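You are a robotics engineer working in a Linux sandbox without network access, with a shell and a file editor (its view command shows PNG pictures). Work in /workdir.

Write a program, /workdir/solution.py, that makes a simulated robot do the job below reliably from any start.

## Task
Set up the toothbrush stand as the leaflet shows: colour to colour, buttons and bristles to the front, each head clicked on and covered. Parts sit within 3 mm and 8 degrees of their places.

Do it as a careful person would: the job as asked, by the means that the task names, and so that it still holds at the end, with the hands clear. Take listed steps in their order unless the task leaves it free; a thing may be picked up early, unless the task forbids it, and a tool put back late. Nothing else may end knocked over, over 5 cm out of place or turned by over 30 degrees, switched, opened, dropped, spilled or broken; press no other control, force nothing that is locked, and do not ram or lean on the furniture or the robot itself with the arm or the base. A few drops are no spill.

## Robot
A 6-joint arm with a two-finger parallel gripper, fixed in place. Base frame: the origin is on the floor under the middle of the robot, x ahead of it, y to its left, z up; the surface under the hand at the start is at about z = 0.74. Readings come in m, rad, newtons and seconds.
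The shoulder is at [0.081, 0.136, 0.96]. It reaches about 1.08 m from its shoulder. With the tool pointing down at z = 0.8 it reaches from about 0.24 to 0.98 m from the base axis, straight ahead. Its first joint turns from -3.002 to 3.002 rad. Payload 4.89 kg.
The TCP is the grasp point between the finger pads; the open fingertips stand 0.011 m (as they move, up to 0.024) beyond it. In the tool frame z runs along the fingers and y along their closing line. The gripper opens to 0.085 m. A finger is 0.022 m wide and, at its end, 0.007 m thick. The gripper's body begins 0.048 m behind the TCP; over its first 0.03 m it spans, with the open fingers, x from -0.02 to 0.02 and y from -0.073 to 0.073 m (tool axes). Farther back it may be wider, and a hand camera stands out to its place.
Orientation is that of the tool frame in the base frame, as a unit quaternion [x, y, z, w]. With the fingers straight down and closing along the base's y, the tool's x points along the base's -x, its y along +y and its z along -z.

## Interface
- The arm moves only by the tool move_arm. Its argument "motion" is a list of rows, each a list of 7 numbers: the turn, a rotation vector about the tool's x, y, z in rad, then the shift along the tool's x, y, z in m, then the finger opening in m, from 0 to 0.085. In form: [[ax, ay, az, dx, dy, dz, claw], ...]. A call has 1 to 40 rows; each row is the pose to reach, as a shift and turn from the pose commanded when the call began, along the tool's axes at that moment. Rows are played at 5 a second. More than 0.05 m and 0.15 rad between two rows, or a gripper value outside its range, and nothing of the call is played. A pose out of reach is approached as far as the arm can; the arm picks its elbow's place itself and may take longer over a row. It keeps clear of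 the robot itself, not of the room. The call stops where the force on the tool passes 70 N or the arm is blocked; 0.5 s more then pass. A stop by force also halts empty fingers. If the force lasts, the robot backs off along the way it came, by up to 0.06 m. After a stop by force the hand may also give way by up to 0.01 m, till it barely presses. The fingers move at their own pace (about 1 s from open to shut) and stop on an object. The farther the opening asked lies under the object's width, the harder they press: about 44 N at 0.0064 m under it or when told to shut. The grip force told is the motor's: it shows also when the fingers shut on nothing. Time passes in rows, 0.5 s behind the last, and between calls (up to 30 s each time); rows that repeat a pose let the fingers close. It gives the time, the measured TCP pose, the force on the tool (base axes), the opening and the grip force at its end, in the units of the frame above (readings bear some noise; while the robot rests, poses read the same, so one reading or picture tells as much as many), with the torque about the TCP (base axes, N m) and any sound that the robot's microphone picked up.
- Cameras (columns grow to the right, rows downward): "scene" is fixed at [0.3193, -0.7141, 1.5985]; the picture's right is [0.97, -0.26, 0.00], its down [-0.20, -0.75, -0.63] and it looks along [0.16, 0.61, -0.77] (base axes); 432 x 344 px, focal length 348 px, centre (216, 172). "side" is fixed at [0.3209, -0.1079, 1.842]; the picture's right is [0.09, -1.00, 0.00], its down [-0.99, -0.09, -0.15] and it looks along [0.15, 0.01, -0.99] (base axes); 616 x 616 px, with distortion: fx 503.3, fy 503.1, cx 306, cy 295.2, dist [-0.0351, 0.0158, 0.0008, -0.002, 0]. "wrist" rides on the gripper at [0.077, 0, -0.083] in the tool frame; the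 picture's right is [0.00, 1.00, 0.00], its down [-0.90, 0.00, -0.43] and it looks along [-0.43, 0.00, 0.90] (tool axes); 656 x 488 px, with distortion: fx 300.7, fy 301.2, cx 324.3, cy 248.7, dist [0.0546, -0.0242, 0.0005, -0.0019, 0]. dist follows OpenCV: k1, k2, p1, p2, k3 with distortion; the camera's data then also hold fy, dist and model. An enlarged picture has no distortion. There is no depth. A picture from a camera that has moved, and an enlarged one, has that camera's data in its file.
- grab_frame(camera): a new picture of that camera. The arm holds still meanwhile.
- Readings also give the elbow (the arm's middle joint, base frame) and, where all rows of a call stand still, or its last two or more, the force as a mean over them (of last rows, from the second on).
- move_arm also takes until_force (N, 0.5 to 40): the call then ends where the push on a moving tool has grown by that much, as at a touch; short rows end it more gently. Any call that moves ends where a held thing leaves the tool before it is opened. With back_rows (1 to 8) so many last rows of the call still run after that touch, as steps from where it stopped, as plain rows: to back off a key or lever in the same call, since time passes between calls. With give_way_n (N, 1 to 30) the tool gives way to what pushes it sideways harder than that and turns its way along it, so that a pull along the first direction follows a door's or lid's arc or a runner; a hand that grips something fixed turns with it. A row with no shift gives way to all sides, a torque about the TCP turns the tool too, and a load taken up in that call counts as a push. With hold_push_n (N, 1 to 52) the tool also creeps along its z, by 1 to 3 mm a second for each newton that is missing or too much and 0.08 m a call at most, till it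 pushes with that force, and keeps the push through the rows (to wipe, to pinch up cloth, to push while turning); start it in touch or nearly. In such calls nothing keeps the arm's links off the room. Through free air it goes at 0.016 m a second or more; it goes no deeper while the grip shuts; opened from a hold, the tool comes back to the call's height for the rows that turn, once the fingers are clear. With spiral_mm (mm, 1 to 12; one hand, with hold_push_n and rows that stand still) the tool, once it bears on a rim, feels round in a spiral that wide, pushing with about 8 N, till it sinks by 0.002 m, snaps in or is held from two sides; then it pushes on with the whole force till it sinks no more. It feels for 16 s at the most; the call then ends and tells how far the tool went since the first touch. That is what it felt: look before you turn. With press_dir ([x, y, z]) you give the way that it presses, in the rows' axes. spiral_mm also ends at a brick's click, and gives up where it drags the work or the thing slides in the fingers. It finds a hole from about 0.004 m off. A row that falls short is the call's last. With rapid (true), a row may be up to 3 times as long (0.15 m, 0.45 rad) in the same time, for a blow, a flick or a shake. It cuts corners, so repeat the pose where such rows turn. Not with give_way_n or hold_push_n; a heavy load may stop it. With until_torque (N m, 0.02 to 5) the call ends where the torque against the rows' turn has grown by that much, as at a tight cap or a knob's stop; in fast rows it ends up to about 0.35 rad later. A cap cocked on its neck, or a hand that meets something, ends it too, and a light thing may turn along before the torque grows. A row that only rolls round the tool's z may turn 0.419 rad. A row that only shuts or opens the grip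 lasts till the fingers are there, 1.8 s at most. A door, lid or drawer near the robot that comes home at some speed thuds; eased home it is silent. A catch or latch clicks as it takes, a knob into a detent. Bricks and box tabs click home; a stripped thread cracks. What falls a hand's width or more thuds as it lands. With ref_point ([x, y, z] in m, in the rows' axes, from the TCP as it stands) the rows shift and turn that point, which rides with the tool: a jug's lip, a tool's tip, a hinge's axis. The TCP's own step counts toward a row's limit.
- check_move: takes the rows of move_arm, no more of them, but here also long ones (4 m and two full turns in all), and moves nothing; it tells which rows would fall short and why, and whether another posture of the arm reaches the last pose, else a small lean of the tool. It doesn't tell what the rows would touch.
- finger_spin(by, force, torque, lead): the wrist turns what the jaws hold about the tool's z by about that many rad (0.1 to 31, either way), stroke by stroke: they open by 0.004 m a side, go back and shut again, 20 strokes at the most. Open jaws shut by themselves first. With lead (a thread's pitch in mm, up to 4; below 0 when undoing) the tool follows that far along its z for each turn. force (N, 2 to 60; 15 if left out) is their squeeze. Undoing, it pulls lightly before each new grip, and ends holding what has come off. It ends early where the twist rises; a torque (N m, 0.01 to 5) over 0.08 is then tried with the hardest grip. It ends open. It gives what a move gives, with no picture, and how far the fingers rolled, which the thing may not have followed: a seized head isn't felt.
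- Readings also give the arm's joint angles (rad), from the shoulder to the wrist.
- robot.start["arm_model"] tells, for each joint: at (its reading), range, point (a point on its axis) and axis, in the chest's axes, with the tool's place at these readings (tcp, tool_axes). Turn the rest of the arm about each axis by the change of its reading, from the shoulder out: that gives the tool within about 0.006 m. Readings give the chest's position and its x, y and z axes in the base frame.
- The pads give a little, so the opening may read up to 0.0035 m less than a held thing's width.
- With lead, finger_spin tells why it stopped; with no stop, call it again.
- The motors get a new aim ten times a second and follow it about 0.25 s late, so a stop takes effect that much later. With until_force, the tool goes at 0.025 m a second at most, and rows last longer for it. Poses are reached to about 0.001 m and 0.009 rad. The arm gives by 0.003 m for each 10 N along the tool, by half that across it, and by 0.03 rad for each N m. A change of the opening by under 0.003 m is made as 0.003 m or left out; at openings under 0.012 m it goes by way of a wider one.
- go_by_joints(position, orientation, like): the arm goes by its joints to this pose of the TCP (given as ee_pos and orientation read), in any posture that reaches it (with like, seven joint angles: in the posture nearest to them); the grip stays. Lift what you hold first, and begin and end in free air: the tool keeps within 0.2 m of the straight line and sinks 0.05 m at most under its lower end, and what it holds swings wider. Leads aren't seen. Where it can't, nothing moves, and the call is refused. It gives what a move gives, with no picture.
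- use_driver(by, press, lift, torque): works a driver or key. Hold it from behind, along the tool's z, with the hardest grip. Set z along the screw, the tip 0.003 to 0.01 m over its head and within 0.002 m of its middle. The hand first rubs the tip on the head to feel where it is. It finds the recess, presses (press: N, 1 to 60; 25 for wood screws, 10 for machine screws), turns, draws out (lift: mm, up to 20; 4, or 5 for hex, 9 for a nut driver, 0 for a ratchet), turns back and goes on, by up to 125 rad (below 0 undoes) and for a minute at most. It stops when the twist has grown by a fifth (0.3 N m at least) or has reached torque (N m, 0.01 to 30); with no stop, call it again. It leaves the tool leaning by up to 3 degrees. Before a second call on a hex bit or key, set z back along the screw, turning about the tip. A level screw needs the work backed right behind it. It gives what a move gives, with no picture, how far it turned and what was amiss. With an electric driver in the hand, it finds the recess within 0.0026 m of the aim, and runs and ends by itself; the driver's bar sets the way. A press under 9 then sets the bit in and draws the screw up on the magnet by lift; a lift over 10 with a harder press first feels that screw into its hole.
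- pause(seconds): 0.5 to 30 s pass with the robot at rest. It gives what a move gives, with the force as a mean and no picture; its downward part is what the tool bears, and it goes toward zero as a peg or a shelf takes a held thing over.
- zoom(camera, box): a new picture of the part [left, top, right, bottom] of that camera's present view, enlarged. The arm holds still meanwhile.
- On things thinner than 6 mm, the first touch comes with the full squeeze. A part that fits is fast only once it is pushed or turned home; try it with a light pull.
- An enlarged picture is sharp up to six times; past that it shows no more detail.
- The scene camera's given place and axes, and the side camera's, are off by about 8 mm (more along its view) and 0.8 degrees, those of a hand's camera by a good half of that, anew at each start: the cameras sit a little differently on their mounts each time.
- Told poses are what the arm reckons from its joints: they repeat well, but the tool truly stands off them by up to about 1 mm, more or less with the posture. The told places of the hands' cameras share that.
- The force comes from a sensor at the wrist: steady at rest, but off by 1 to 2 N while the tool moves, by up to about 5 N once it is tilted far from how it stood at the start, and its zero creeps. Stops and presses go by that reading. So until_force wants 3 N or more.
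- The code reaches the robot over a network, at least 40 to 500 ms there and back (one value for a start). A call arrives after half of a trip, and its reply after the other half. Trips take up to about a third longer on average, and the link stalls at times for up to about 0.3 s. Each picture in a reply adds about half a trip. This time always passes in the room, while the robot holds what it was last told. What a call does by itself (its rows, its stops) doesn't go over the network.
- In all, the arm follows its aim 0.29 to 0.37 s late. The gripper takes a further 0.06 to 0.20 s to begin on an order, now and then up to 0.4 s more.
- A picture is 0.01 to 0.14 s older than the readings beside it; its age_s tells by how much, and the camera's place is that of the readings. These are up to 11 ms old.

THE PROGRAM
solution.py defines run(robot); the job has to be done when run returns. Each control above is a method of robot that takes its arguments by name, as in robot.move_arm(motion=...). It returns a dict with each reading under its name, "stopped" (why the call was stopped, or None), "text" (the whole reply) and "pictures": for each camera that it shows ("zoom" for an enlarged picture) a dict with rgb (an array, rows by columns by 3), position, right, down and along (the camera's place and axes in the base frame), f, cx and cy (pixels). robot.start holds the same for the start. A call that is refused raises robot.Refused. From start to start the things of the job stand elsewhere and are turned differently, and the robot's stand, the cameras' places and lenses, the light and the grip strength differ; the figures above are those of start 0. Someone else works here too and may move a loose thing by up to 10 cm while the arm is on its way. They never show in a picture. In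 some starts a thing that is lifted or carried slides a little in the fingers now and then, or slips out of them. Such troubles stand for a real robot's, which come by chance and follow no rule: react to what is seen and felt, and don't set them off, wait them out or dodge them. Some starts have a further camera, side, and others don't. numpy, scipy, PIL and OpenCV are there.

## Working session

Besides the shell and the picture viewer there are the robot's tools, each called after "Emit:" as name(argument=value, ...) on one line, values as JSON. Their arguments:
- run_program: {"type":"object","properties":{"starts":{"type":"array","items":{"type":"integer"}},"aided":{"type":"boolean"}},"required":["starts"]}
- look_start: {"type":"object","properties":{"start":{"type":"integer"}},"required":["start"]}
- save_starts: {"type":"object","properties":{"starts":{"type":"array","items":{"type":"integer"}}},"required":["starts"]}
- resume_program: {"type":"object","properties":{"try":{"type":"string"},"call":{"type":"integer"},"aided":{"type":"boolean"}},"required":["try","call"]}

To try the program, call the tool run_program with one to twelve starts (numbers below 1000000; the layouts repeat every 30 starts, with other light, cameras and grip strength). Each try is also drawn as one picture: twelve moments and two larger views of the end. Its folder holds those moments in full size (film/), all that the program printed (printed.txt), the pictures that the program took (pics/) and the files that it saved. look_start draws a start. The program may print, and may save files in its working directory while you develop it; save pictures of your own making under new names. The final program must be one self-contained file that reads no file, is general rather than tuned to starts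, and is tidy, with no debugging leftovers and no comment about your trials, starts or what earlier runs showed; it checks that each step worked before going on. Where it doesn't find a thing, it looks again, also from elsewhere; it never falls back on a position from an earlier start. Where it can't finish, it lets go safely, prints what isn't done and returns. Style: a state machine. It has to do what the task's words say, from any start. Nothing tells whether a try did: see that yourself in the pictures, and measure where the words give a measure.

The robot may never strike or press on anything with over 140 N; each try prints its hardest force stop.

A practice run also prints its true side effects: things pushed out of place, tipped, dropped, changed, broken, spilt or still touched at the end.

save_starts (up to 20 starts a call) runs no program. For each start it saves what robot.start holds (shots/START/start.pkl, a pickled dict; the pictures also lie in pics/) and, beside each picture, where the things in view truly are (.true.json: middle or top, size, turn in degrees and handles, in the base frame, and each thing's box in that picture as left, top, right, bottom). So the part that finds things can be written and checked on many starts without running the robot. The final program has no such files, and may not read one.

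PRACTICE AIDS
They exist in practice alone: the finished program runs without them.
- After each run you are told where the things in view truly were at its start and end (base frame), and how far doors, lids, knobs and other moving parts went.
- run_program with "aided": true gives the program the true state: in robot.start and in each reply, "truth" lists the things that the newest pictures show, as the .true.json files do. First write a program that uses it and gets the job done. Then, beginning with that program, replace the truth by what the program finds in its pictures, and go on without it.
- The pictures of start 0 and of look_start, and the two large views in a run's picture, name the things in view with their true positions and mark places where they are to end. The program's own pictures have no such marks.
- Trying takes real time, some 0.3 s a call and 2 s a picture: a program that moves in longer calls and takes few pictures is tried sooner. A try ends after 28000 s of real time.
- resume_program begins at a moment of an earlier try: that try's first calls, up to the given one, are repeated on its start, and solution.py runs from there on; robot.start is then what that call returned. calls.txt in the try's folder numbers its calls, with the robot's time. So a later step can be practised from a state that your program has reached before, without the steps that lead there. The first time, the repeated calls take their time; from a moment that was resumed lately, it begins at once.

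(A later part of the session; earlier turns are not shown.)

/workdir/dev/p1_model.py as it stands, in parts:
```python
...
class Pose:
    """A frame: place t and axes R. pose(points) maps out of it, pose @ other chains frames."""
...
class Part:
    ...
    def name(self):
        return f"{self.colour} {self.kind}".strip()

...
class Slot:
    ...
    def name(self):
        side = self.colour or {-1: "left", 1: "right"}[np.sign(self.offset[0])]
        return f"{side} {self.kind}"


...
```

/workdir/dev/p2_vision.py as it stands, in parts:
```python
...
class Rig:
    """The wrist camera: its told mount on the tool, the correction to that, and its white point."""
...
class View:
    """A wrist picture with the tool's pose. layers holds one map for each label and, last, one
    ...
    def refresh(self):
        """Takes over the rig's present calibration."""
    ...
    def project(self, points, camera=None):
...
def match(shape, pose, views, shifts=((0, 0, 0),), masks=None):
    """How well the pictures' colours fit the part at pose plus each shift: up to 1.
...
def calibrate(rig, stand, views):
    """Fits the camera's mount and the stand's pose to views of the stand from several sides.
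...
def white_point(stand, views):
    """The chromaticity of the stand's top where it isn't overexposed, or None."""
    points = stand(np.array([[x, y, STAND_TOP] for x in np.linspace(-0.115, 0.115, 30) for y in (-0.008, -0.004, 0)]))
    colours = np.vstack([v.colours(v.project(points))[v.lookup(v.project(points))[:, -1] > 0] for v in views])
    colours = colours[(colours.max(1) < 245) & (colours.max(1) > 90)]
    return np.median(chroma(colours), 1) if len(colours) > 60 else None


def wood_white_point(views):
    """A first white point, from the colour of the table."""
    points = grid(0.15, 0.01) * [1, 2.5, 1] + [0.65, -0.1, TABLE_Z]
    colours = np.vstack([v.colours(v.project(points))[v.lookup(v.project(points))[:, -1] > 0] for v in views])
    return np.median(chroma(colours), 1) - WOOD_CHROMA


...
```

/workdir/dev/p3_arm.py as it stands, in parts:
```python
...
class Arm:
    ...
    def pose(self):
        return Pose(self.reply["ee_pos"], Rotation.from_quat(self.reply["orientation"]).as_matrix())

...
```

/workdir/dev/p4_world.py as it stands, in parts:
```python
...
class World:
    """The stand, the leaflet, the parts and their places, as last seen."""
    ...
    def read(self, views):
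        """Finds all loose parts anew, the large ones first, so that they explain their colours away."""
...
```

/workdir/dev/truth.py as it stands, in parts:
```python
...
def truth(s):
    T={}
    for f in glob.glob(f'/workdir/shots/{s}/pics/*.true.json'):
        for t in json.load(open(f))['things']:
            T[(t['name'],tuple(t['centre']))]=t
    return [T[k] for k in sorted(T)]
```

```bash
cd /workdir && cat dev/p3_arm.py dev/p4_world.py dev/p5_job.py dev/harness.py dev/build.py
```

```text
# ------------------------------------------------------------------ the arm

class Trouble(Exception):
    """A step didn't work as planned."""


def tool_axes(azimuth, tilt=0.0):
    """Fingers down and leaning by tilt towards azimuth, which is where the camera looks."""
    return about_z(azimuth) @ rotation([0, -tilt, 0]) @ np.diag([-1.0, 1.0, -1.0])


def azimuth_of(tool):
    return heading(tool.R[:, 1]) - np.pi / 2


class Linkage:
    """The arm's links in its elbow-up posture."""
    LEAST_SPAN, ROLL_LIMIT = 0.21, 2.92

    def __init__(self, start):
        model = start["arm_model"]
        point, axis, tcp = (np.array(model[k], float) for k in ("point", "axis", "tcp"))
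        side = axis[1]
        self.base = np.array(start["chest position"]) + [point[0][0], point[0][1], point[1][2]]
        self.upper, self.fore = (np.linalg.norm(np.cross(point[b] - point[a], side)) for a, b in ((1, 3), (3, 4)))
        self.offset = (point[5] - point[0]) @ side
        self.wrist = abs((point[6] - point[5]) @ axis[5])
        self.hand = abs((tcp - point[5]) @ axis[6])

    def solve(self, tool):
        """The first joint's angle, the last one's, the span of the two long links, and the wrist's points."""
        x, _, z = tool.R.T
        centre = tool.t - self.hand * z
        away = centre - self.base
        pan = heading(away) - np.arcsin(min(self.offset / np.hypot(*away[:2]), 1))
        side = about_z(pan)[:, 1]
        ahead = unit(np.cross(z, side))
        corner = centre - self.wrist * ahead
        end = corner - self.offset * side
        roll = np.arctan2(z @ np.cross(x, ahead), -x @ ahead)
        return pan, roll, np.linalg.norm(end - self.base), (centre, corner, end, side)

    def reaches(self, tool):
        _, roll, span, _ = self.solve(tool)
        return abs(roll) < self.ROLL_LIMIT and self.LEAST_SPAN < span < self.upper + self.fore - 0.008

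    def ceiling(self, tool):
        """The greatest height at which the tool can stand over this place."""
        end = self.solve(tool)[3][2] - self.base
        room = (self.upper + self.fore - 0.009) ** 2 - end[0] ** 2 - end[1] ** 2
        return tool.t[2] - end[2] + np.sqrt(room) if room > 0 else -np.inf

    def undersides(self, tool):
        """Points on the lower halves of the wrist's housings and the forearm."""
        _, _, span, (centre, corner, end, side) = self.solve(tool)
        along = unit(end - self.base)
        k = (self.upper ** 2 - self.fore ** 2 + span ** 2) / (2 * span)
        elbow = self.base + k * along + np.sqrt(max(self.upper ** 2 - k * k, 0)) * np.cross(along, side)
        back = unit(corner - centre)
        spine = np.vstack([np.linspace(centre - 0.015 * back, corner + 0.02 * back, 6),
                           np.linspace(corner + 0.015 * side, end - 0.02 * side, 7), np.linspace(end, elbow, 12)])
        shell = np.vstack([ring(-0.046, 0, count=1), ring(-0.033, 0.033, count=6), ring(0, 0.046, count=6)])
        return (spine[:, None] + shell).reshape(-1, 3)

    def between(self, a, b, count):
        """Poses from a to b, rolling the way round that the last joint allows."""
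        ends = []
        for tool in (a, b):
            pan, roll = self.solve(tool)[:2]
            ends.append(pan - roll + wrap(azimuth_of(tool) - pan + roll))
        first = about_z(-ends[0]) @ a.R
        rest = turn_of(first.T @ about_z(-ends[1]) @ b.R)
        count = max(count, int(abs(ends[1] - ends[0]) / 0.25) + 2)
        return [Pose(a.t + s * (b.t - a.t), about_z(ends[0] + s * (ends[1] - ends[0])) @ first @ rotation(s * rest))
                for s in np.linspace(0, 1, count)]


class Obstacles:
    """Upright blocks with rounded corners: rows of x, y, yaw, half length, half width, radius, top, play.

    play is the room left round a block on the way past, as a loose thing may have been moved.
    """

    def __init__(self, rows):
        self.rows = np.array(rows, float).reshape(-1, 8)

    def gaps(self, points, reach):
        """Level distances from the points to the blocks near them, and those blocks."""
        rows, middle = self.rows, points[:, :2].mean(0)
        spread = np.linalg.norm(points[:, :2] - middle, axis=1).max()
        rows = rows[np.linalg.norm(rows[:, :2] - middle, axis=1) < spread + reach + rows[:, 3:6].sum(1)]
        dx, dy = points[:, :1] - rows[:, 0], points[:, 1:2] - rows[:, 1]
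        c, s = np.cos(rows[:, 2]), np.sin(rows[:, 2])
        u, v = abs(c * dx + s * dy) - rows[:, 3], abs(c * dy - s * dx) - rows[:, 4]
        return np.hypot(np.maximum(u, 0), np.maximum(v, 0)) + np.minimum(np.maximum(u, v), 0) - rows[:, 5], rows

    def clearance(self, points, most=0.03):
        """The least distance from the points to any block; below 0 inside one."""
        gap, rows = self.gaps(points, most)
        over = points[:, 2:] - rows[:, 6]
        distance = np.hypot(np.maximum(gap, 0), np.maximum(over, 0)) + np.minimum(np.maximum(gap, over), 0)
        return float(distance.min(initial=most))

    def rise(self, points, room, wary=False):
        """How far the points have to rise to clear all blocks by room (below 0: may sink)."""
        gap, rows = self.gaps(points, room + 0.12 * wary)
        near = gap < room + rows[:, 7] * wary
        return float((rows[:, 6] + room - points[:, 2:])[near].max(initial=-1))


def blocks_of(part, play=0.1):
    """Obstacle rows for a part."""
    pose, sections = part.pose, part.shape.sections
    if part.lying:
        x, y, _ = pose(part.shape.middle)
        r = part.shape.radius
        length = (SHAFT_TOP + 0.022 if part.kind == "handle" else part.shape.height) / 2
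        return [(x, y, heading(pose.R[:, 2]), length, r, 0, pose(part.shape.middle)[2] + r, play)]
    steps = {"handle": [(.014, .014, .118), (.0125, .0125, HANDLE_TOP), (.005, .005, SHAFT_TOP)],
             "tube": [(.019, .016, .04), (.021, .012, .07), (.0225, .008, .095), (.023, .005, .12)],
             "head": [(.008, .008, HEAD_TOP)]}.get(part.kind, [(part.shape.radius,) * 2 + (sections[-1, 0],)])
    if part.period and not part.yaw_known:
        steps = [(a, a, z) for a, _, z in steps]
    return [(*pose([0, 0, z])[:2], pose.yaw, a - b, 0, b, pose([0, 0, z])[2], play) for a, b, z in steps]


class Arm:
    """Moves the tool through base-frame poses and takes pictures."""
    OPEN = 0.085

    def __init__(self, robot):
        self.robot, self.reply = robot, robot.start
        self.links, self.rig = Linkage(robot.start), Rig(robot.start)
        self.asked = self.OPEN

    @property
    def pose(self):
        return Pose(self.reply["ee_pos"], Rotation.from_quat(self.reply["orientation"]).as_matrix())

    @property
    def opening(self):
        return self.reply["grip_width"]

    @property
    def clicked(self):
        return "click" in self.reply["text"]

    def play(self, poses, origin=None, **options):
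        """One call through those poses. Returns why it was stopped, or None."""
        back = (origin or self.pose).inverse()
        rows = [[*map(float, turn_of((back @ p).R)), *map(float, (back @ p).t), float(self.asked)] for p in poses]
        self.reply = self.robot.move_arm(motion=rows, **options)
        return self.reply["stopped"]

    def follow(self, poses, step=0.04, **options):
        """Goes through the poses in rows of that length at most. Returns why it was stopped, or None."""
        path = [self.pose] + list(poses)
        costs = [max(np.linalg.norm(b.t - a.t) / step, np.linalg.norm(turn_of(a.R.T @ b.R)) / 0.11, 1e-6)
                 for a, b in zip(path, path[1:])]
        marks, rows = np.r_[0, np.cumsum(costs)], []
        for at in np.linspace(0, marks[-1], int(np.ceil(marks[-1])) + 1)[1:]:
            k = min(np.searchsorted(marks, at) - 1, len(costs) - 1)
            a, b, s = path[k], path[k + 1], (at - marks[k]) / costs[k]
            rows.append(Pose(a.t + s * (b.t - a.t), a.R @ rotation(s * turn_of(a.R.T @ b.R))))
        while rows:
            origin, count = self.pose, 1
            while count < min(len(rows), 38) and np.linalg.norm(turn_of(origin.R.T @ rows[count].R)) < 2.2:
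                count += 1
            stopped = self.play(rows[:count] + [rows[count - 1]] * (count == len(rows)), **options)
            if stopped:
                return stopped
            if np.linalg.norm(self.pose.t - rows[count - 1].t) > 0.007 and not options:
                return "out of reach"
            rows = rows[count:]
        return None

    def move(self, *poses, step=0.04):
        stopped = self.follow(poses, step)
        if stopped:
            raise Trouble(f"the arm was stopped: {stopped}")

    def rise(self, height, step=0.02):
        """Straight up by that much, or as far as the arm reaches."""
        here = self.pose
        self.move(here.at_height(max(min(here.t[2] + height, self.links.ceiling(here)), here.t[2])), step=step)

    def settle(self, goal, tolerance=0.0003):
        for _ in range(4):
            if np.linalg.norm(goal.t - self.pose.t) < tolerance and np.linalg.norm(turn_of(goal.R.T @ self.pose.R)) < 0.005:
                return
            self.move(goal, step=0.01)

    def set_opening(self, opening):
        self.asked = float(np.clip(opening, 0, self.OPEN))
        self.play([self.pose] * 2)

    def picture(self, points=None, margin=1.25):
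        """A wrist view: the whole of it, or enlarged round those points."""
        if points is None:
            picture = self.robot.grab_frame(camera="wrist")["pictures"]["wrist"]
        else:
            rig = self.rig
            q = (self.pose @ rig.mount()).inverse()(points)
            xy = q[:, :2] / np.maximum(q[:, 2:], 0.02)
            uv = np.clip(rig.f * xy + rig.centre, 0, rig.size)
            half = np.clip((np.ptp(uv, axis=0) * margin / rig.size).max(), 1 / 5.5, 1 / 1.1) * rig.size / 2
            middle = np.clip((uv.min(0) + uv.max(0)) / 2, half, rig.size - half)
            box = [int(round(x)) for x in (*(middle - half), *(middle + half))]
            picture = self.robot.zoom(camera="wrist", box=box)["pictures"]["zoom"]
        return View(picture, self.reply["ee_pos"], self.opening, self.rig)


# ------------------------------------------------------------------ what stands where

LEAST_MATCH = {"handle": 0.42, "cup": 0.3, "tube": 0.3, "floss": 0.2, "cover": 0.3, "head": 0.3}


class World:
    """The stand, the leaflet, the parts and their places, as last seen."""

    def __init__(self):
        self.parts, self.slots = make_parts(), make_slots()
        self.stand = self.leaflet = None
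        self.others, self.mistaken = [], []

    @property
    def table(self):
        return TABLE_Z if self.stand is None else self.stand.t[2]

    def place_of(self, slot):
        """Where the slot's part belongs: on the part under it as that was measured, else on the stand."""
        if slot.base and slot.base.part:
            under = slot.base.part.pose
            top = under([0, 0, slot.offset[2] - slot.base.offset[2]])
            return Pose(top, self.stand.R)
        return self.stand @ Pose(slot.offset)

    def move_stand(self, pose):
        for part in self.parts:
            if part.slot:
                part.pose = pose @ self.stand.inverse() @ part.pose
        self.stand = pose

    def known(self, without=()):
        return [p for p in self.parts if p.pose is not None and p not in without]

    def obstacles(self, without=()):
        rows = [(0.6, 0, 0, 2, 2, 0, self.table, 0)]
        for part in self.known(without) + self.others:
            rows += blocks_of(part, 0.02 if part.slot else 0.1)
        if self.stand is not None:
            rows.append((*self.stand.t[:2], self.stand.yaw, *STAND_HALF, 0, self.table + STAND_TOP, 0))
        if self.leaflet is not None:
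            for k in range(12):
                low, high = (leaflet_points([0], [v])[0] for v in (k / 12, (k + 1) / 12))
                middle = self.leaflet([0, low[1] + 0.1, 0])
                rows.append((*middle[:2], self.leaflet.yaw, LEAFLET_WIDTH / 2, 0.1, 0.006, self.table + high[2], 0))
        return Obstacles(rows)

    def mask(self, view, target, without=()):
        """Where the view isn't hidden by the hand or by parts that stand before that point."""
        def distance(point):
            return np.linalg.norm((point - view.camera.t)[:2])
        before = [p for p in self.known(without) if target is None or distance(p.pose.t) < distance(target) - 0.01]
        return view.hidden_by([s for p in before for s in solids_of(p)])

    def is_free(self, part, pose, settled):
        """Whether the part can stand there: on no other thing, and not where a look has ruled it out."""
        middle = pose(part.shape.middle)
        room = part.shape.sections[0, 1] * 0.5
        if (abs(self.stand.inverse()(middle)[:2]) < STAND_HALF + room).all():
            return False
        if self.leaflet is not None:
            x, y, _ = self.leaflet.inverse()(middle)
            if abs(x) < LEAFLET_WIDTH / 2 and y > 0:
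                return False
        taken = [(p.pose(p.shape.middle), p.shape.sections[0, 1] + room) for p in settled]
        taken += [(at, 0.012) for name, at in self.mistaken if name == part.name]
        return all(np.linalg.norm((middle - at)[:2]) > gap for at, gap in taken)

    def read(self, views):
        """Finds all loose parts anew, the large ones first, so that they explain their colours away."""
        plan = Plan(views, self.table)
        self.leaflet = find_leaflet(plan) or self.leaflet
        self.others = self.find_buckets(plan)
        settled = [p for p in self.parts if p.slot] + self.others
        drawn = [self.stand(ring(STAND_TOP, RING_RADIUS + 0.002, count=12) + [x, RING_Y, 0]) for x in RING_X.values()]
        if self.leaflet is not None:
            drawn.append(self.leaflet(leaflet_points([-0.97, 0.97], [0.05, 1])))
        masks = [v.hidden_by(drawn + [s for p in settled for s in solids_of(p)]) for v in views]
        loose = [p for p in self.parts if p.slot is None]
        for name in dict.fromkeys(p.name for p in loose):
            alike = [p for p in loose if p.name == name]
            guesses = self.guesses(alike[0], plan, masks, settled)
            for part in alike:
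                guesses = [(score, pose) for score, pose in guesses if self.is_free(part, pose, settled)]
                part.pose, part.yaw_known = guesses[0][1] if guesses else None, False
                if part.pose is not None:
                    settled.append(part)
                    for view, mask in zip(views, masks):
                        for solid in solids_of(part):
                            view.paint(mask, solid, 0)

    def find_buckets(self, plan):
        masks = [v.layers[..., -1] for v in plan.views]
        fits = [slide_to_match(BUCKET, upright(*xy, self.table), plan.views, 0.03) for xy in plan.standing(BUCKET, 0, 2)]
        return [Part("bucket", BUCKET, pose=pose) for pose, score in fits
                if score > 0.35 and on_wood(pose, BUCKET.radius, plan.views, masks) > 0.2]

    def guesses(self, part, plan, masks, settled):
        """Likely poses of such a part, the best first."""
        shape, found = part.shape, []
        foot = RACK_TOP if part.kind == "head" else 0
        for xy in plan.standing(shape, foot, 24):
            pose = upright(*xy, self.table + foot)
            if not self.is_free(part, pose, settled) or on_wood(pose, shape.radius, plan.views, masks) < 0.3:
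                continue
            if match(shape, pose, plan.views, grid(0.008, 0.008), masks).max() < 0.08:
                continue
            if part.kind == "tube":
                pose = max((upright(*pose.t, yaw) for yaw in rad(np.arange(0, 180, 20))),
                           key=lambda p: match(shape, p, plan.views, grid(0.008, 0.004), masks).max())
            pose, score = slide_to_match(shape, pose, plan.views, 0.012, masks)
            if score > LEAST_MATCH[part.kind]:
                found.append((score, pose))
        return sorted(found, key=lambda f: -f[0])


class Job:
    def __init__(self, robot):
        self.arm, self.world = Arm(robot), World()
        self.part = self.held = None

    def body(self, tool, opening=None):
        points = hand_points(self.arm.asked if opening is None else opening)
        if self.held is not None:
            points = np.vstack([points] + solids_of(self.part, self.held))
        return tool(points)

    def floor(self, tool, room=0.025, wary=True):
        obstacles = self.world.obstacles([self.part] if self.held is not None else [])
        return tool.t[2] + obstacles.rise(self.body(tool), room, wary)

    def travel(self, goal, least=0.0):
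        """Up over everything on the way, across, and down to goal."""
        arm = self.arm
        here = arm.pose
        path = arm.links.between(here, goal, int(np.linalg.norm(goal.t - here.t) / 0.04) + 2)
        height = max([self.floor(p) for p in path] + [here.t[2], goal.t[2], least])
        path = [p.at_height(min(height, arm.links.ceiling(p))) for p in path]
        arm.move(*path, goal)

    def sweep(self, stops):
        views = []
        for distance, bearing, turn, tilt in stops:
            place = about_z(rad(bearing)) @ [distance, 0, self.world.table + 0.34]
            self.travel(Pose(place, tool_axes(rad(bearing + turn), rad(tilt))))
            views.append(self.arm.picture())
        return views

    def viewpoint(self, target, azimuth, tilt, distance):
        axes, mount = tool_axes(azimuth, tilt), self.arm.rig.mount()
        sight = axes @ mount.R[:, 2]
        tool = Pose(target - distance * sight - axes @ mount.t, axes)
        for _ in range(3):
            tool = tool.shifted(sight / sight[2] * max(self.floor(tool) - tool.t[2], 0))
        return tool if self.arm.links.reaches(tool) else None

    def survey(self):
        arm, world = self.arm, self.world
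        arm.move(arm.pose.at_height(TABLE_Z + 0.34))
        views = self.sweep(SURVEY)
        arm.rig.white = wood_white_point(views)
        for v in views:
            v.refresh()
        world.stand = find_stand(Plan(views, world.table))
        world.read(views)
        corners = world.stand(block_points([(-.125, .125, -.065, .065, STAND_TOP)] * 2, 1.0))
        outward = heading(world.stand.t)
        close = []
        for turn, tilt in ((0, 20), (0, -22), (70, 0), (140, -10), (-70, 0), (-140, -10), (-30, 10), (30, -10)):
            tool = self.viewpoint(world.stand.t + STAND_TOP * UP, outward + rad(turn), rad(tilt), 0.31)
            if tool is not None:
                self.travel(tool)
                close.append(arm.picture(corners, 1.15))
                if abs(turn) > 60:
                    views.append(arm.picture())
        world.stand, misfit = calibrate(arm.rig, world.stand, close)
        white = white_point(world.stand, close)
        print(len(close), misfit, arm.rig.correction, arm.rig.white, white, world.stand.t, np.degrees(world.stand.yaw))
        arm.rig.white = white
        for v in views:
            v.refresh()
        world.read(views)
        self.views = views


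SURVEY = ((0.46, -10, 0, 0), (0.46, -48, 0, 0), (0.70, -42, 0, -5), (0.72, -24, 0, -5), (0.72, -4, 0, -5), (0.70, 20, 0, -5), (0.46, 32, 0, 0))


def run(robot):
    Job(robot).survey()


# ---- debug harness
import pickle as _pk, time as _time, traceback as _tb
_LOG=[]; _T0=_time.time(); _JOB=[None]
_vinit=View.__init__
def _vi(self,picture,position,opening,rig):
    _vinit(self,picture,position,opening,rig)
    P=dict(picture); P['rgb']=cv2.imencode('.png',P['rgb'])[1]; j=_JOB[0]
    import sys as _s
    f=_s._getframe(2); tag=[]
    while f and len(tag)<3 and f.f_code.co_name not in('run','_run'): tag.append(f.f_code.co_name); f=f.f_back
    ps=lambda p:None if p is None else (p.t.copy(),p.R.copy())
    P.update(ee=list(position),w=opening,tag='<'.join(tag),corr=rig.correction.copy(),white=np.array(rig.white),call=j.arm.robot._n,
      part=j.part and j.world.parts.index(j.part),held=ps(j.held),stand=ps(j.world.stand),leaflet=ps(j.world.leaflet),poses=[ps(p.pose) for p in j.world.parts],slots=[p.slot and j.world.slots.index(p.slot) for p in j.world.parts])
    self.index=len(_LOG); _LOG.append(P)
View.__init__=_vi
_jinit=Job.__init__
def _ji(self,robot):
    _JOB[0]=self; _jinit(self,robot)
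Job.__init__=_ji
_run=run
def run(robot):
    np.set_printoptions(suppress=True,precision=4,linewidth=200)
    try: _run(robot)
    except Exception: print(_tb.format_exc())
    st={k:v for k,v in robot.start.items()}
    _pk.dump((st,_LOG),open('log.pkl','wb'))
    print('pictures',len(_LOG),'real %.0f s'%(_time.time()-_T0))
import sys,glob
s=''.join(open(f).read() for f in sorted(glob.glob('/workdir/dev/p[0-9]_*.py')))
if len(sys.argv)>1:
    s+=open('/workdir/dev/harness.py').read()
    for f in sys.argv[2:]: s+='\n'+open(f).read()
else:
    import re
    s=''.join(l for l in s.splitlines(True) if not l.lstrip().startswith('dbg('))
open('/workdir/solution.py','w').write(s); compile(s,'solution.py','exec')
```

View /workdir/start0/pics/000_side.png

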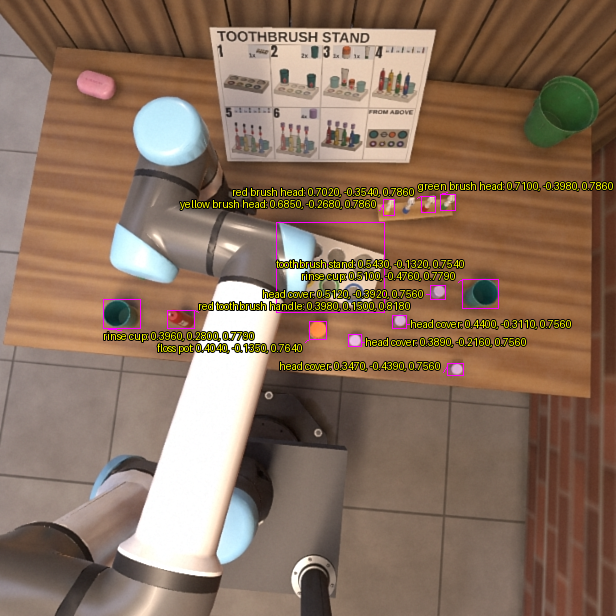

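```bash
cd /workdir && cat dev/t_survey.py dev/truth.py mont.py; ls runs runs/007_start3 runs/007_start3/pics | head -80; nproc; free -g; python3 -c "
import sys; sys.path.insert(0,'dev')
from truth import truth
for t in truth(0): print(t)
"
```

```text
import sys,time; sys.path[:0]=['/workdir','/workdir/dev']
exec(open('/workdir/dev/p1_model.py').read()+open('/workdir/dev/p2_vision.py').read())
from truth import *; from mont import mont
np.set_printoptions(suppress=True,linewidth=200,precision=3)
PAL=np.array([(255,0,0),(255,255,0),(0,200,0),(0,0,255),(0,255,255),(255,0,255),(255,128,0),(255,255,255)],np.float32)
def show(v): return np.clip(v.layers[...,:8]@PAL+(1-v.layers[...,8:])*v.image*0.8+40*(1-v.layers[...,8:]),0,255).astype(np.uint8)[...,::-1]
def load(s):
    L=pickle.load(open(f'/workdir/runs/006_start{s}/log.pkl','rb')); rig=Rig(pickle.load(open(f'/workdir/shots/{s}/start.pkl','rb')))
    V=[View(P,P['ee'],P['w'],rig) for P in L]
    g=grid(0.15,0.01)*[1,2.5,1]+[.65,-.1,.74]; c=np.vstack([v.colours(v.project(g))[v.lookup(v.project(g))[:,-1]>0] for v in V])
    rig.white=np.median(chroma(c),1)-WOOD_CHROMA
    for v in V: v.refresh()
    return rig,V
if __name__=='__main__':
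  ims=[]
  for s in [1,2,3,5,7,9,10,13,14,17]:
    rig,V=load(s); T=truth(s); t0=time.time(); plan=Plan(V,.74); st=find_stand(plan); t1=time.time(); lf=find_leaflet(plan); t2=time.time()
    ts=[t for t in T if 'stand' in t['name']][0]
    print(s,'white',rig.white,'stand err',(st.t[:2]-ts['centre'][:2])*1000,round(np.degrees(wrap(st.yaw-rad(ts['yaw']))),1),'leaf',lf and (lf.t,round(np.degrees(lf.yaw))),'t %.1f %.1f'%(t1-t0,t2-t1))
    done=set(); out=[]
    for p in make_parts():
        if p.name in done: continue
        done.add(p.name); foot=RACK_TOP if p.kind=='head' else 0
        key={'handle':p.colour+' toothbrush h','head':p.colour+' brush','cover':'cover'}.get(p.kind,p.kind); tt=np.array([t['centre'][:2]+[t['yaw']] for t in T if key in t['name']]).reshape(-1,3)
        r=[]
        for xy in plan.standing(p.shape,foot,8):
            pose,sc=slide_to_match(p.shape,upright(*xy,.74+foot),V,0.008); e=np.linalg.norm(tt[:,:2]-pose.t[:2],axis=1).min() if len(tt) else 9
            r.append((sc,e))
            if p.kind=='handle' and e<.015: y,q=button_yaw(p,pose,V); out.append('yaw%.0f/%.2f'%(np.degrees(wrap(y-rad(tt[0,2]))),q))
        out.append(p.name[:1]+p.kind[:3]+' '+','.join('%.2f'%a for a,e in r if e<.015)+'|%.2f'%max([a for a,e in r if e>=.015]+[0]))
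    print('   ','  '.join(out),'t %.1f'%(time.time()-t2))
    im=show(V[5]).copy()
    if lf: cv2.polylines(im,[V[5].project(lf(leaflet_points([-1,1],[0,1])[[0,1,3,2]])).astype(np.int32)],True,(0,0,255))
    ims.append(im)
  mont(ims[:9],'/tmp/m.png',3,0.8)
import json,glob,pickle,numpy as np
def truth(s):
    T={}
    for f in glob.glob(f'/workdir/shots/{s}/pics/*.true.json'):
        for t in json.load(open(f))['things']:
            T[(t['name'],tuple(t['centre']))]=t
    return [T[k] for k in sorted(T)]
import sys,cv2,numpy as np
def mont(files,out,cols,scale=1.0):
    ims=[cv2.imread(f) if isinstance(f,str) else f for f in files]
    ims=[cv2.resize(i,None,fx=scale,fy=scale,interpolation=cv2.INTER_AREA if scale<1 else cv2.INTER_CUBIC) for i in ims]
    h=max(i.shape[0] for i in ims);w=max(i.shape[1] for i in ims)
    rows=(len(ims)+cols-1)//cols
    M=np.zeros((rows*h,cols*w,3),np.uint8)
    for k,i in enumerate(ims):
        M[k//cols*h:k//cols*h+i.shape[0],k%cols*w:k%cols*w+i.shape[1]]=i
    cv2.imwrite(out,M)
if __name__=='__main__':
    mont(sys.argv[4:],sys.argv[1],int(sys.argv[2]),float(sys.argv[3]))
runs:
002_start1
003_start0
004_start0
005_start19
006_start1
006_start10
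006_start13
006_start14
006_start17
006_start2
006_start3
006_start5
006_start7
006_start9
007_start13
007_start14
007_start17
007_start3

runs/007_start3:
calls.txt
film
film.png
log.pkl
pics
printed.txt
solution.py

runs/007_start3/pics:
000_scene.json
000_scene.png
000_side.json
000_side.png
000_wrist.json
000_wrist.png
003_wrist.json
003_wrist.png
006_wrist.json
006_wrist.png
008_wrist.json
008_wrist.png
011_wrist.json
011_wrist.png
013_wrist.json
013_wrist.png
016_wrist.json
016_wrist.png
018_wrist.json
018_wrist.png
021_zoom.json
021_zoom.png
023_zoom.json
023_zoom.png
026_zoom.json
026_zoom.png
027_wrist.json
027_wrist.png
029_zoom.json
029_zoom.png
031_wrist.json
031_wrist.png
035_zoom.json
035_zoom.png
036_wrist.json
036_wrist.png
039_zoom.json
039_zoom.png
040_wrist.json
040_wrist.png
043_zoom.json
043_zoom.png
045_zoom.json
045_zoom.png
2
               total        used        free      shared  buff/cache   available
Mem:               3           0           3           0           0           3
Swap:              0           0           0
{'name': 'blue toothbrush handle', 'centre': [0.493, 0.052, 0.818], 'size': [0.028, 0.028, 0.157], 'yaw': -107.0, 'tilt': 0, 'foot_top_z': [0.74, 0.897], 'box': [196, 117, 205, 156]}
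{'name': 'floss pot', 'centre': [0.404, -0.135, 0.764], 'size': [0.036, 0.036, 0.048], 'yaw': -158.0, 'tilt': 0, 'foot_top_z': [0.74, 0.788], 'box': [180, 190, 194, 209]}
{'name': 'green brush head', 'centre': [0.71, -0.398, 0.786], 'size': [0.014, 0.014, 0.072], 'yaw': -79.0, 'tilt': 0, 'foot_top_z': [0.75, 0.822], 'box': [320, 241, 333, 259]}
{'name': 'green toothbrush handle', 'centre': [0.496, 0.261, 0.818], 'size': [0.028, 0.028, 0.157], 'yaw': -67.0, 'tilt': 0, 'foot_top_z': [0.74, 0.897], 'box': [182, 76, 192, 115]}
{'name': 'head cover', 'centre': [0.347, -0.439, 0.756], 'size': [0.025, 0.025, 0.033], 'yaw': -84.0, 'tilt': 0, 'foot_top_z': [0.74, 0.773], 'box': [187, 301, 198, 316]}
{'name': 'head cover', 'centre': [0.389, -0.216, 0.756], 'size': [0.025, 0.025, 0.033], 'yaw': -54.0, 'tilt': 0, 'foot_top_z': [0.74, 0.773], 'box': [184, 219, 193, 232]}
{'name': 'head cover', 'centre': [0.44, -0.311, 0.756], 'size': [0.025, 0.025, 0.033], 'yaw': -91.0, 'tilt': 0, 'foot_top_z': [0.74, 0.773], 'box': [211, 244, 221, 258]}
{'name': 'head cover', 'centre': [0.512, -0.392, 0.756], 'size': [0.025, 0.025, 0.033], 'yaw': -89.0, 'tilt': 0, 'foot_top_z': [0.74, 0.773], 'box': [247, 265, 258, 280]}
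{'name': 'red brush head', 'centre': [0.702, -0.354, 0.786], 'size': [0.014, 0.014, 0.072], 'yaw': -79.0, 'tilt': 0, 'foot_top_z': [0.75, 0.822], 'box': [310, 227, 322, 245]}
{'name': 'red toothbrush handle', 'centre': [0.398, 0.15, 0.818], 'size': [0.028, 0.028, 0.157], 'yaw': -45.0, 'tilt': 0, 'foot_top_z': [0.74, 0.897], 'box': [159, 102, 171, 141]}
{'name': 'rinse cup', 'centre': [0.396, 0.28, 0.779], 'size': [0.056, 0.055, 0.078], 'yaw': -42.0, 'tilt': 0, 'foot_top_z': [0.74, 0.818], 'box': [149, 92, 166, 118]}
{'name': 'rinse cup', 'centre': [0.51, -0.476, 0.779], 'size': [0.056, 0.055, 0.078], 'yaw': 94.0, 'tilt': 0, 'foot_top_z': [0.74, 0.818], 'box': [252, 284, 279, 318]}
{'name': 'toothbrush stand', 'centre': [0.543, -0.132, 0.754], 'size': [0.25, 0.13, 0.028], 'yaw': -102.0, 'tilt': 0, 'foot_top_z': [0.74, 0.768], 'box': [209, 155, 261, 230]}
{'name': 'toothpaste tube', 'centre': [0.631, 0.109, 0.8], 'size': [0.046, 0.032, 0.12], 'yaw': -4.0, 'tilt': 0, 'foot_top_z': [0.74, 0.86], 'box': [230, 106, 244, 137]}
{'name': 'yellow brush head', 'centre': [0.685, -0.268, 0.786], 'size': [0.014, 0.014, 0.072], 'yaw': -79.0, 'tilt': 0, 'foot_top_z': [0.75, 0.822], 'box': [292, 201, 302, 220]}
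{'name': 'yellow toothbrush handle', 'centre': [0.404, -0.028, 0.818], 'size': [0.028, 0.028, 0.157], 'yaw': -137.0, 'tilt': 0, 'foot_top_z': [0.74, 0.897], 'box': [173, 141, 184, 180]}
```

```bash
cd /workdir && cat > dev/lib.py <<'EOF'
import sys,time,glob; sys.path[:0]=['/workdir','/workdir/dev']
exec(compile(''.join(open(f).read() for f in sorted(glob.glob('/workdir/dev/p[0-9]_*.py'))),'all','exec'))
from truth import *; from mont import mont
np.set_printoptions(suppress=True,linewidth=200,precision=3)
def dbg(*a): print(*a)
PAL=np.array([(255,0,0),(255,255,0),(0,200,0),(0,0,255),(0,255,255),(255,0,255),(255,128,0),(255,255,255),(70,50,30)],np.float32)
def show(v): return np.clip(v.layers[...,:9]@PAL,0,255).astype(np.uint8)[...,::-1].copy()
def raw(P): return cv2.imdecode(P['rgb'],1)[...,::-1].copy()
def load(run):
    st,L=pickle.load(open(glob.glob(f'/workdir/runs/{run}*/log.pkl')[0] if '/' not in run else run,'rb')); return st,L
def view(P,rig,own=True):
    if own: rig.correction=P['corr'].copy(); rig.white=P['white'].copy()
    Q=dict(P); Q['rgb']=cv2.imdecode(P['rgb'],1); v=View(Q,P['ee'],P['w'],rig); v.P=P; return v
def ps(x): return None if x is None else Pose(*x)
def truth_of(p,T):
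    key={'handle':p.colour+' toothbrush h','head':p.colour+' brush','cover':'cover'}.get(p.kind,p.kind)
    return np.array([t['centre'][:2]+[t['yaw']] for t in T if key in t['name']]).reshape(-1,3)
def draw(im,v,pts,col=(0,0,255),s=1):
    for u in v.project(pts): cv2.circle(im,tuple(int(x) for x in np.rint((u+.5)*s*16-8)),8,col,-1,cv2.LINE_AA,4)
EOF
cat > dev/t_read.py <<'EOF'
from lib import *
for run in sys.argv[1:]:
    s=int(run.split('start')[1])%30
    st,L=load(run); rig=Rig(st); T=truth(s)
    V=[view(P,rig) for P in L]; whole=[v for v in V if 'dist' in v.P and v.P['f']<400]; close=[v for v in V if v not in whole]
    w=World(); w.stand=ps(L[-1]['stand']); w.stand,mis=calibrate(rig,w.stand,close)
    for off in (None,(0,0),(-.1,.05)):
        rig.white=wood_white_point(whole[:7]) if off is None else white_point(w.stand,close)+off
        for v in V: v.refresh()
        t0=time.time(); w.read(whole); out=[]
        for p in w.parts:
            tt=truth_of(p,T)
            out.append(p.name[:1]+p.kind[:3]+(' --' if p.pose is None else ' ?' if not len(tt) else ' %.0f'%(np.linalg.norm(tt[:,:2]-p.pose.t[:2],axis=1).min()*1000))+('' if p.pose is None else '/%.2f'%match(p.shape,p.pose,whole)[0]))
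        print(run,len(whole),rig.white,' '.join(out),len(w.others),'%.1f s'%(time.time()-t0))
EOF
cd dev && python3 t_read.py 007_start3 007_start13 007_start14 007_start17
```

```text
007_start3 11 [ 0.008 -0.024] rhan 1/0.84 yhan 2/0.85 ghan 2/0.72 bhan 1/0.55 ccup 3/0.81 ccup 3/0.71 ttub 5/0.52 fflo 263/0.28 ccov 1/0.76 ccov 2/0.59 ccov 2/0.47 ccov 1/0.41 rhea 2/0.73 yhea 1/0.89 ghea 1/0.74 bhea ?/0.61 1 8.7 s
007_start3 11 [ 0.12  -0.098] rhan 1/0.80 yhan 2/0.86 ghan 2/0.79 bhan 2/0.61 ccup 4/0.86 ccup 3/0.79 ttub 4/0.69 fflo 2/0.48 ccov 1/0.80 ccov 1/0.46 ccov 2/0.46 ccov 1/0.33 rhea 1/0.79 yhea 1/0.90 ghea 1/0.82 bhea ?/0.69 1 9.1 s
007_start3 11 [ 0.02  -0.048] rhan 1/0.84 yhan 2/0.85 ghan 2/0.73 bhan 2/0.59 ccup 4/0.81 ccup 3/0.72 ttub 5/0.54 fflo 3/0.29 ccov 1/0.78 ccov 3/0.60 ccov 2/0.50 ccov 1/0.44 rhea 2/0.75 yhea 1/0.90 ghea 1/0.77 bhea ?/0.63 1 8.3 s
007_start13 11 [-0.017 -0.033] rhan 2/0.88 yhan 2/0.93 ghan 2/0.80 bhan 0/0.73 ccup 2/0.75 ccup 5/0.76 ttub 1/0.85 fflo 3/0.79 ccov 2/0.77 ccov 3/0.67 ccov 3/0.65 ccov 0/0.62 rhea 2/0.81 yhea 2/0.88 ghea 2/0.83 bhea ?/0.80 1 6.5 s
007_start13 11 [ 0.076 -0.083] rhan 3/0.90 yhan 1/0.95 ghan 2/0.84 bhan 1/0.78 ccup 4/0.79 ccup 2/0.78 ttub 1/0.84 fflo 4/0.81 ccov 1/0.79 ccov 856/0.63 ccov 2/0.61 ccov 3/0.54 rhea 2/0.81 yhea 2/0.90 ghea 2/0.87 bhea ?/0.78 1 6.2 s
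007_start13 11 [-0.024 -0.033] rhan 2/0.88 yhan 2/0.93 ghan 2/0.80 bhan 0/0.72 ccup 2/0.74 ccup 5/0.75 ttub 1/0.85 fflo 3/0.79 ccov 2/0.77 ccov 3/0.68 ccov 3/0.66 ccov 0/0.62 rhea 2/0.81 yhea 2/0.88 ghea 2/0.82 bhea ?/0.80 1 6.0 s
007_start14 11 [-0.001  0.038] rhan 1/0.84 yhan 0/0.84 ghan 1/0.83 bhan 0/0.66 ccup 3/0.69 ccup 1/0.62 ttub 3/0.69 fflo 2/0.61 ccov 1/0.91 ccov 1/0.87 ccov 2/0.88 ccov 1/0.87 rhea 2/0.82 yhea 2/0.89 ghea 2/0.75 bhea ?/0.69 0 6.5 s
007_start14 11 [ 0.104 -0.042] rhan 0/0.83 yhan 0/0.88 ghan 1/0.86 bhan 0/0.82 ccup 3/0.73 ccup 1/0.66 ttub 2/0.74 fflo 1/0.75 ccov 1/0.94 ccov 2/0.91 ccov 2/0.87 ccov 1/0.75 rhea 1/0.80 yhea 2/0.92 ghea 2/0.80 bhea ?/0.79 0 6.2 s
007_start14 11 [0.004 0.008] rhan 1/0.83 yhan 0/0.82 ghan 1/0.83 bhan 0/0.71 ccup 3/0.68 ccup 1/0.61 ttub 3/0.72 fflo 1/0.72 ccov 1/0.93 ccov 2/0.90 ccov 2/0.89 ccov 1/0.88 rhea 1/0.85 yhea 2/0.92 ghea 2/0.77 bhea ?/0.73 0 6.3 s
007_start17 11 [ 0.076 -0.088] rhan 1/0.81 yhan 1/0.89 ghan 1/0.80 bhan 1/0.68 ccup 3/0.74 ccup 3/0.63 ttub 2/0.69 fflo 1/0.79 ccov 1/0.93 ccov 1/0.84 ccov 1/0.76 ccov 2/0.70 rhea 0/0.84 yhea 0/0.87 ghea 0/0.81 bhea ?/0.71 1 7.0 s
007_start17 11 [ 0.154 -0.112] rhan 1/0.77 yhan 1/0.91 ghan 1/0.80 bhan 1/0.71 ccup 3/0.77 ccup 4/0.66 ttub 3/0.75 fflo 1/0.82 ccov 1/0.80 ccov 0/0.78 ccov 0/0.76 ccov 3/0.48 rhea 0/0.82 yhea 0/0.87 ghea 1/0.81 bhea ?/0.72 1 7.1 s
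007_start17 11 [ 0.054 -0.062] rhan 1/0.81 yhan 1/0.89 ghan 1/0.78 bhan 1/0.63 ccup 3/0.74 ccup 3/0.63 ttub 3/0.67 fflo 1/0.75 ccov 1/0.91 ccov 2/0.90 ccov 1/0.80 ccov 3/0.71 rhea 0/0.82 yhea 1/0.85 ghea 0/0.78 bhea ?/0.69 1 7.4 s
```

```bash
cd /workdir && cat >> dev/harness.py <<'EOF'
def dbg(*a):
    print('[%d]'%_JOB[0].arm.robot._n,*[('%.4f'%x if isinstance(x,float) else x) for x in a])
EOF
cat > dev/mkcache.py <<'EOF'
from lib import *
import os
C=pickle.load(open('cache.pkl','rb')) if os.path.exists('cache.pkl') else {}
for run in sys.argv[1:]:
    st,L=load(run); rig=Rig(st)
    V=[view(P,rig) for P in L]; whole=[v for v in V if 'dist' in v.P and v.P['f']<400]; close=[v for v in V if v not in whole]
    w=World(); w.stand=ps(L[-1]['stand']); w.stand,mis=calibrate(rig,w.stand,close)
    rig.white=white_point(w.stand,close)+(-.06,.03)
    for v in V: v.refresh()
    w.read(whole); t=lambda p:(p.t.tolist(),p.R.tolist())
    C[round(st['pictures']['wrist']['f'],2)]=dict(corr=rig.correction.tolist(),white=rig.white.tolist(),stand=t(w.stand),leaflet=t(w.leaflet),poses=[t(p.pose) for p in w.parts])
pickle.dump(C,open('cache.pkl','wb'))
open('cache.py','w').write('_CACHE='+repr(C)+'''
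def _restore(job):
    c=_CACHE[round(job.arm.rig.f,2)]; w=job.world; job.arm.rig.correction=np.array(c['corr']); job.arm.rig.white=np.array(c['white'])
    w.stand=Pose(*c['stand']); w.leaflet=Pose(*c['leaflet'])
    for p,x in zip(w.parts,c['poses']): p.pose=Pose(*x)
''')
EOF
cd dev && python3 mkcache.py 007_start13 007_start14 007_start17 007_start3 && cd .. && python3 - <<'EOF'
import sys; sys.path.insert(0,'dev')
from truth import *
for t in truth(14): print(t['name'],t['centre'],t['yaw'])
for s in range(20): 
    t=[t for t in truth(s) if 'stand' in t['name']][0]; print(s,t['centre'][:2],round(np.hypot(*t['centre'][:2]),2),t['yaw'],end=' | ')
EOF
cat runs/007_start3/calls.txt | head -12
```

```text
blue toothbrush handle [0.603, 0.006, 0.818] -86.0
floss pot [0.661, -0.363, 0.764] 6.0
green brush head [0.796, -0.478, 0.786] -85.0
green toothbrush handle [0.755, 0.22, 0.818] -103.0
head cover [0.545, -0.278, 0.756] -106.0
head cover [0.597, -0.361, 0.756] 134.0
head cover [0.646, -0.433, 0.756] -63.0
head cover [0.698, -0.496, 0.756] 153.0
red brush head [0.792, -0.434, 0.786] -85.0
red toothbrush handle [0.551, -0.017, 0.818] -76.0
rinse cup [0.592, -0.094, 0.779] 31.0
rinse cup [0.775, 0.054, 0.779] -177.0
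toothbrush stand [0.727, -0.137, 0.754] -90.0
toothpaste tube [0.669, 0.111, 0.8] 126.0
yellow brush head [0.785, -0.346, 0.786] -85.0
yellow toothbrush handle [0.701, 0.045, 0.818] -102.0
0 [0.543, -0.132] 0.56 -102.0 | 1 [0.677, -0.154] 0.69 -89.0 | 2 [0.601, -0.036] 0.6 147.0 | 3 [0.587, -0.121] 0.6 -85.0 | 4 [0.697, -0.12] 0.71 -86.0 | 5 [0.599, -0.03] 0.6 -90.0 | 6 [0.559, 0.011] 0.56 -100.0 | 7 [0.617, -0.09] 0.62 108.0 | 8 [0.621, -0.038] 0.62 -86.0 | 9 [0.705, -0.108] 0.71 -87.0 | 10 [0.644, -0.01] 0.64 -87.0 | 11 [0.678, -0.099] 0.69 -77.0 | 12 [0.639, 0.0] 0.64 -91.0 | 13 [0.67, 0.003] 0.67 -93.0 | 14 [0.727, -0.137] 0.74 -90.0 | 15 [0.67, -0.075] 0.67 -97.0 | 16 [0.592, -0.023] 0.59 -85.0 | 17 [0.554, 0.045] 0.56 12.0 | 18 [0.62, -0.161] 0.64 89.0 | 19 [0.631, -0.005] 0.63 -75.0 | 1 1.3 s move_arm
2 4.1 s move_arm
3 4.4 s grab_frame
4 7.5 s move_arm
5 7.9 s grab_frame
6 10.9 s move_arm
7 11.3 s grab_frame
8 13.9 s move_arm
9 14.3 s grab_frame
10 17.2 s move_arm
11 17.7 s grab_frame
12 20.8 s move_arm
```

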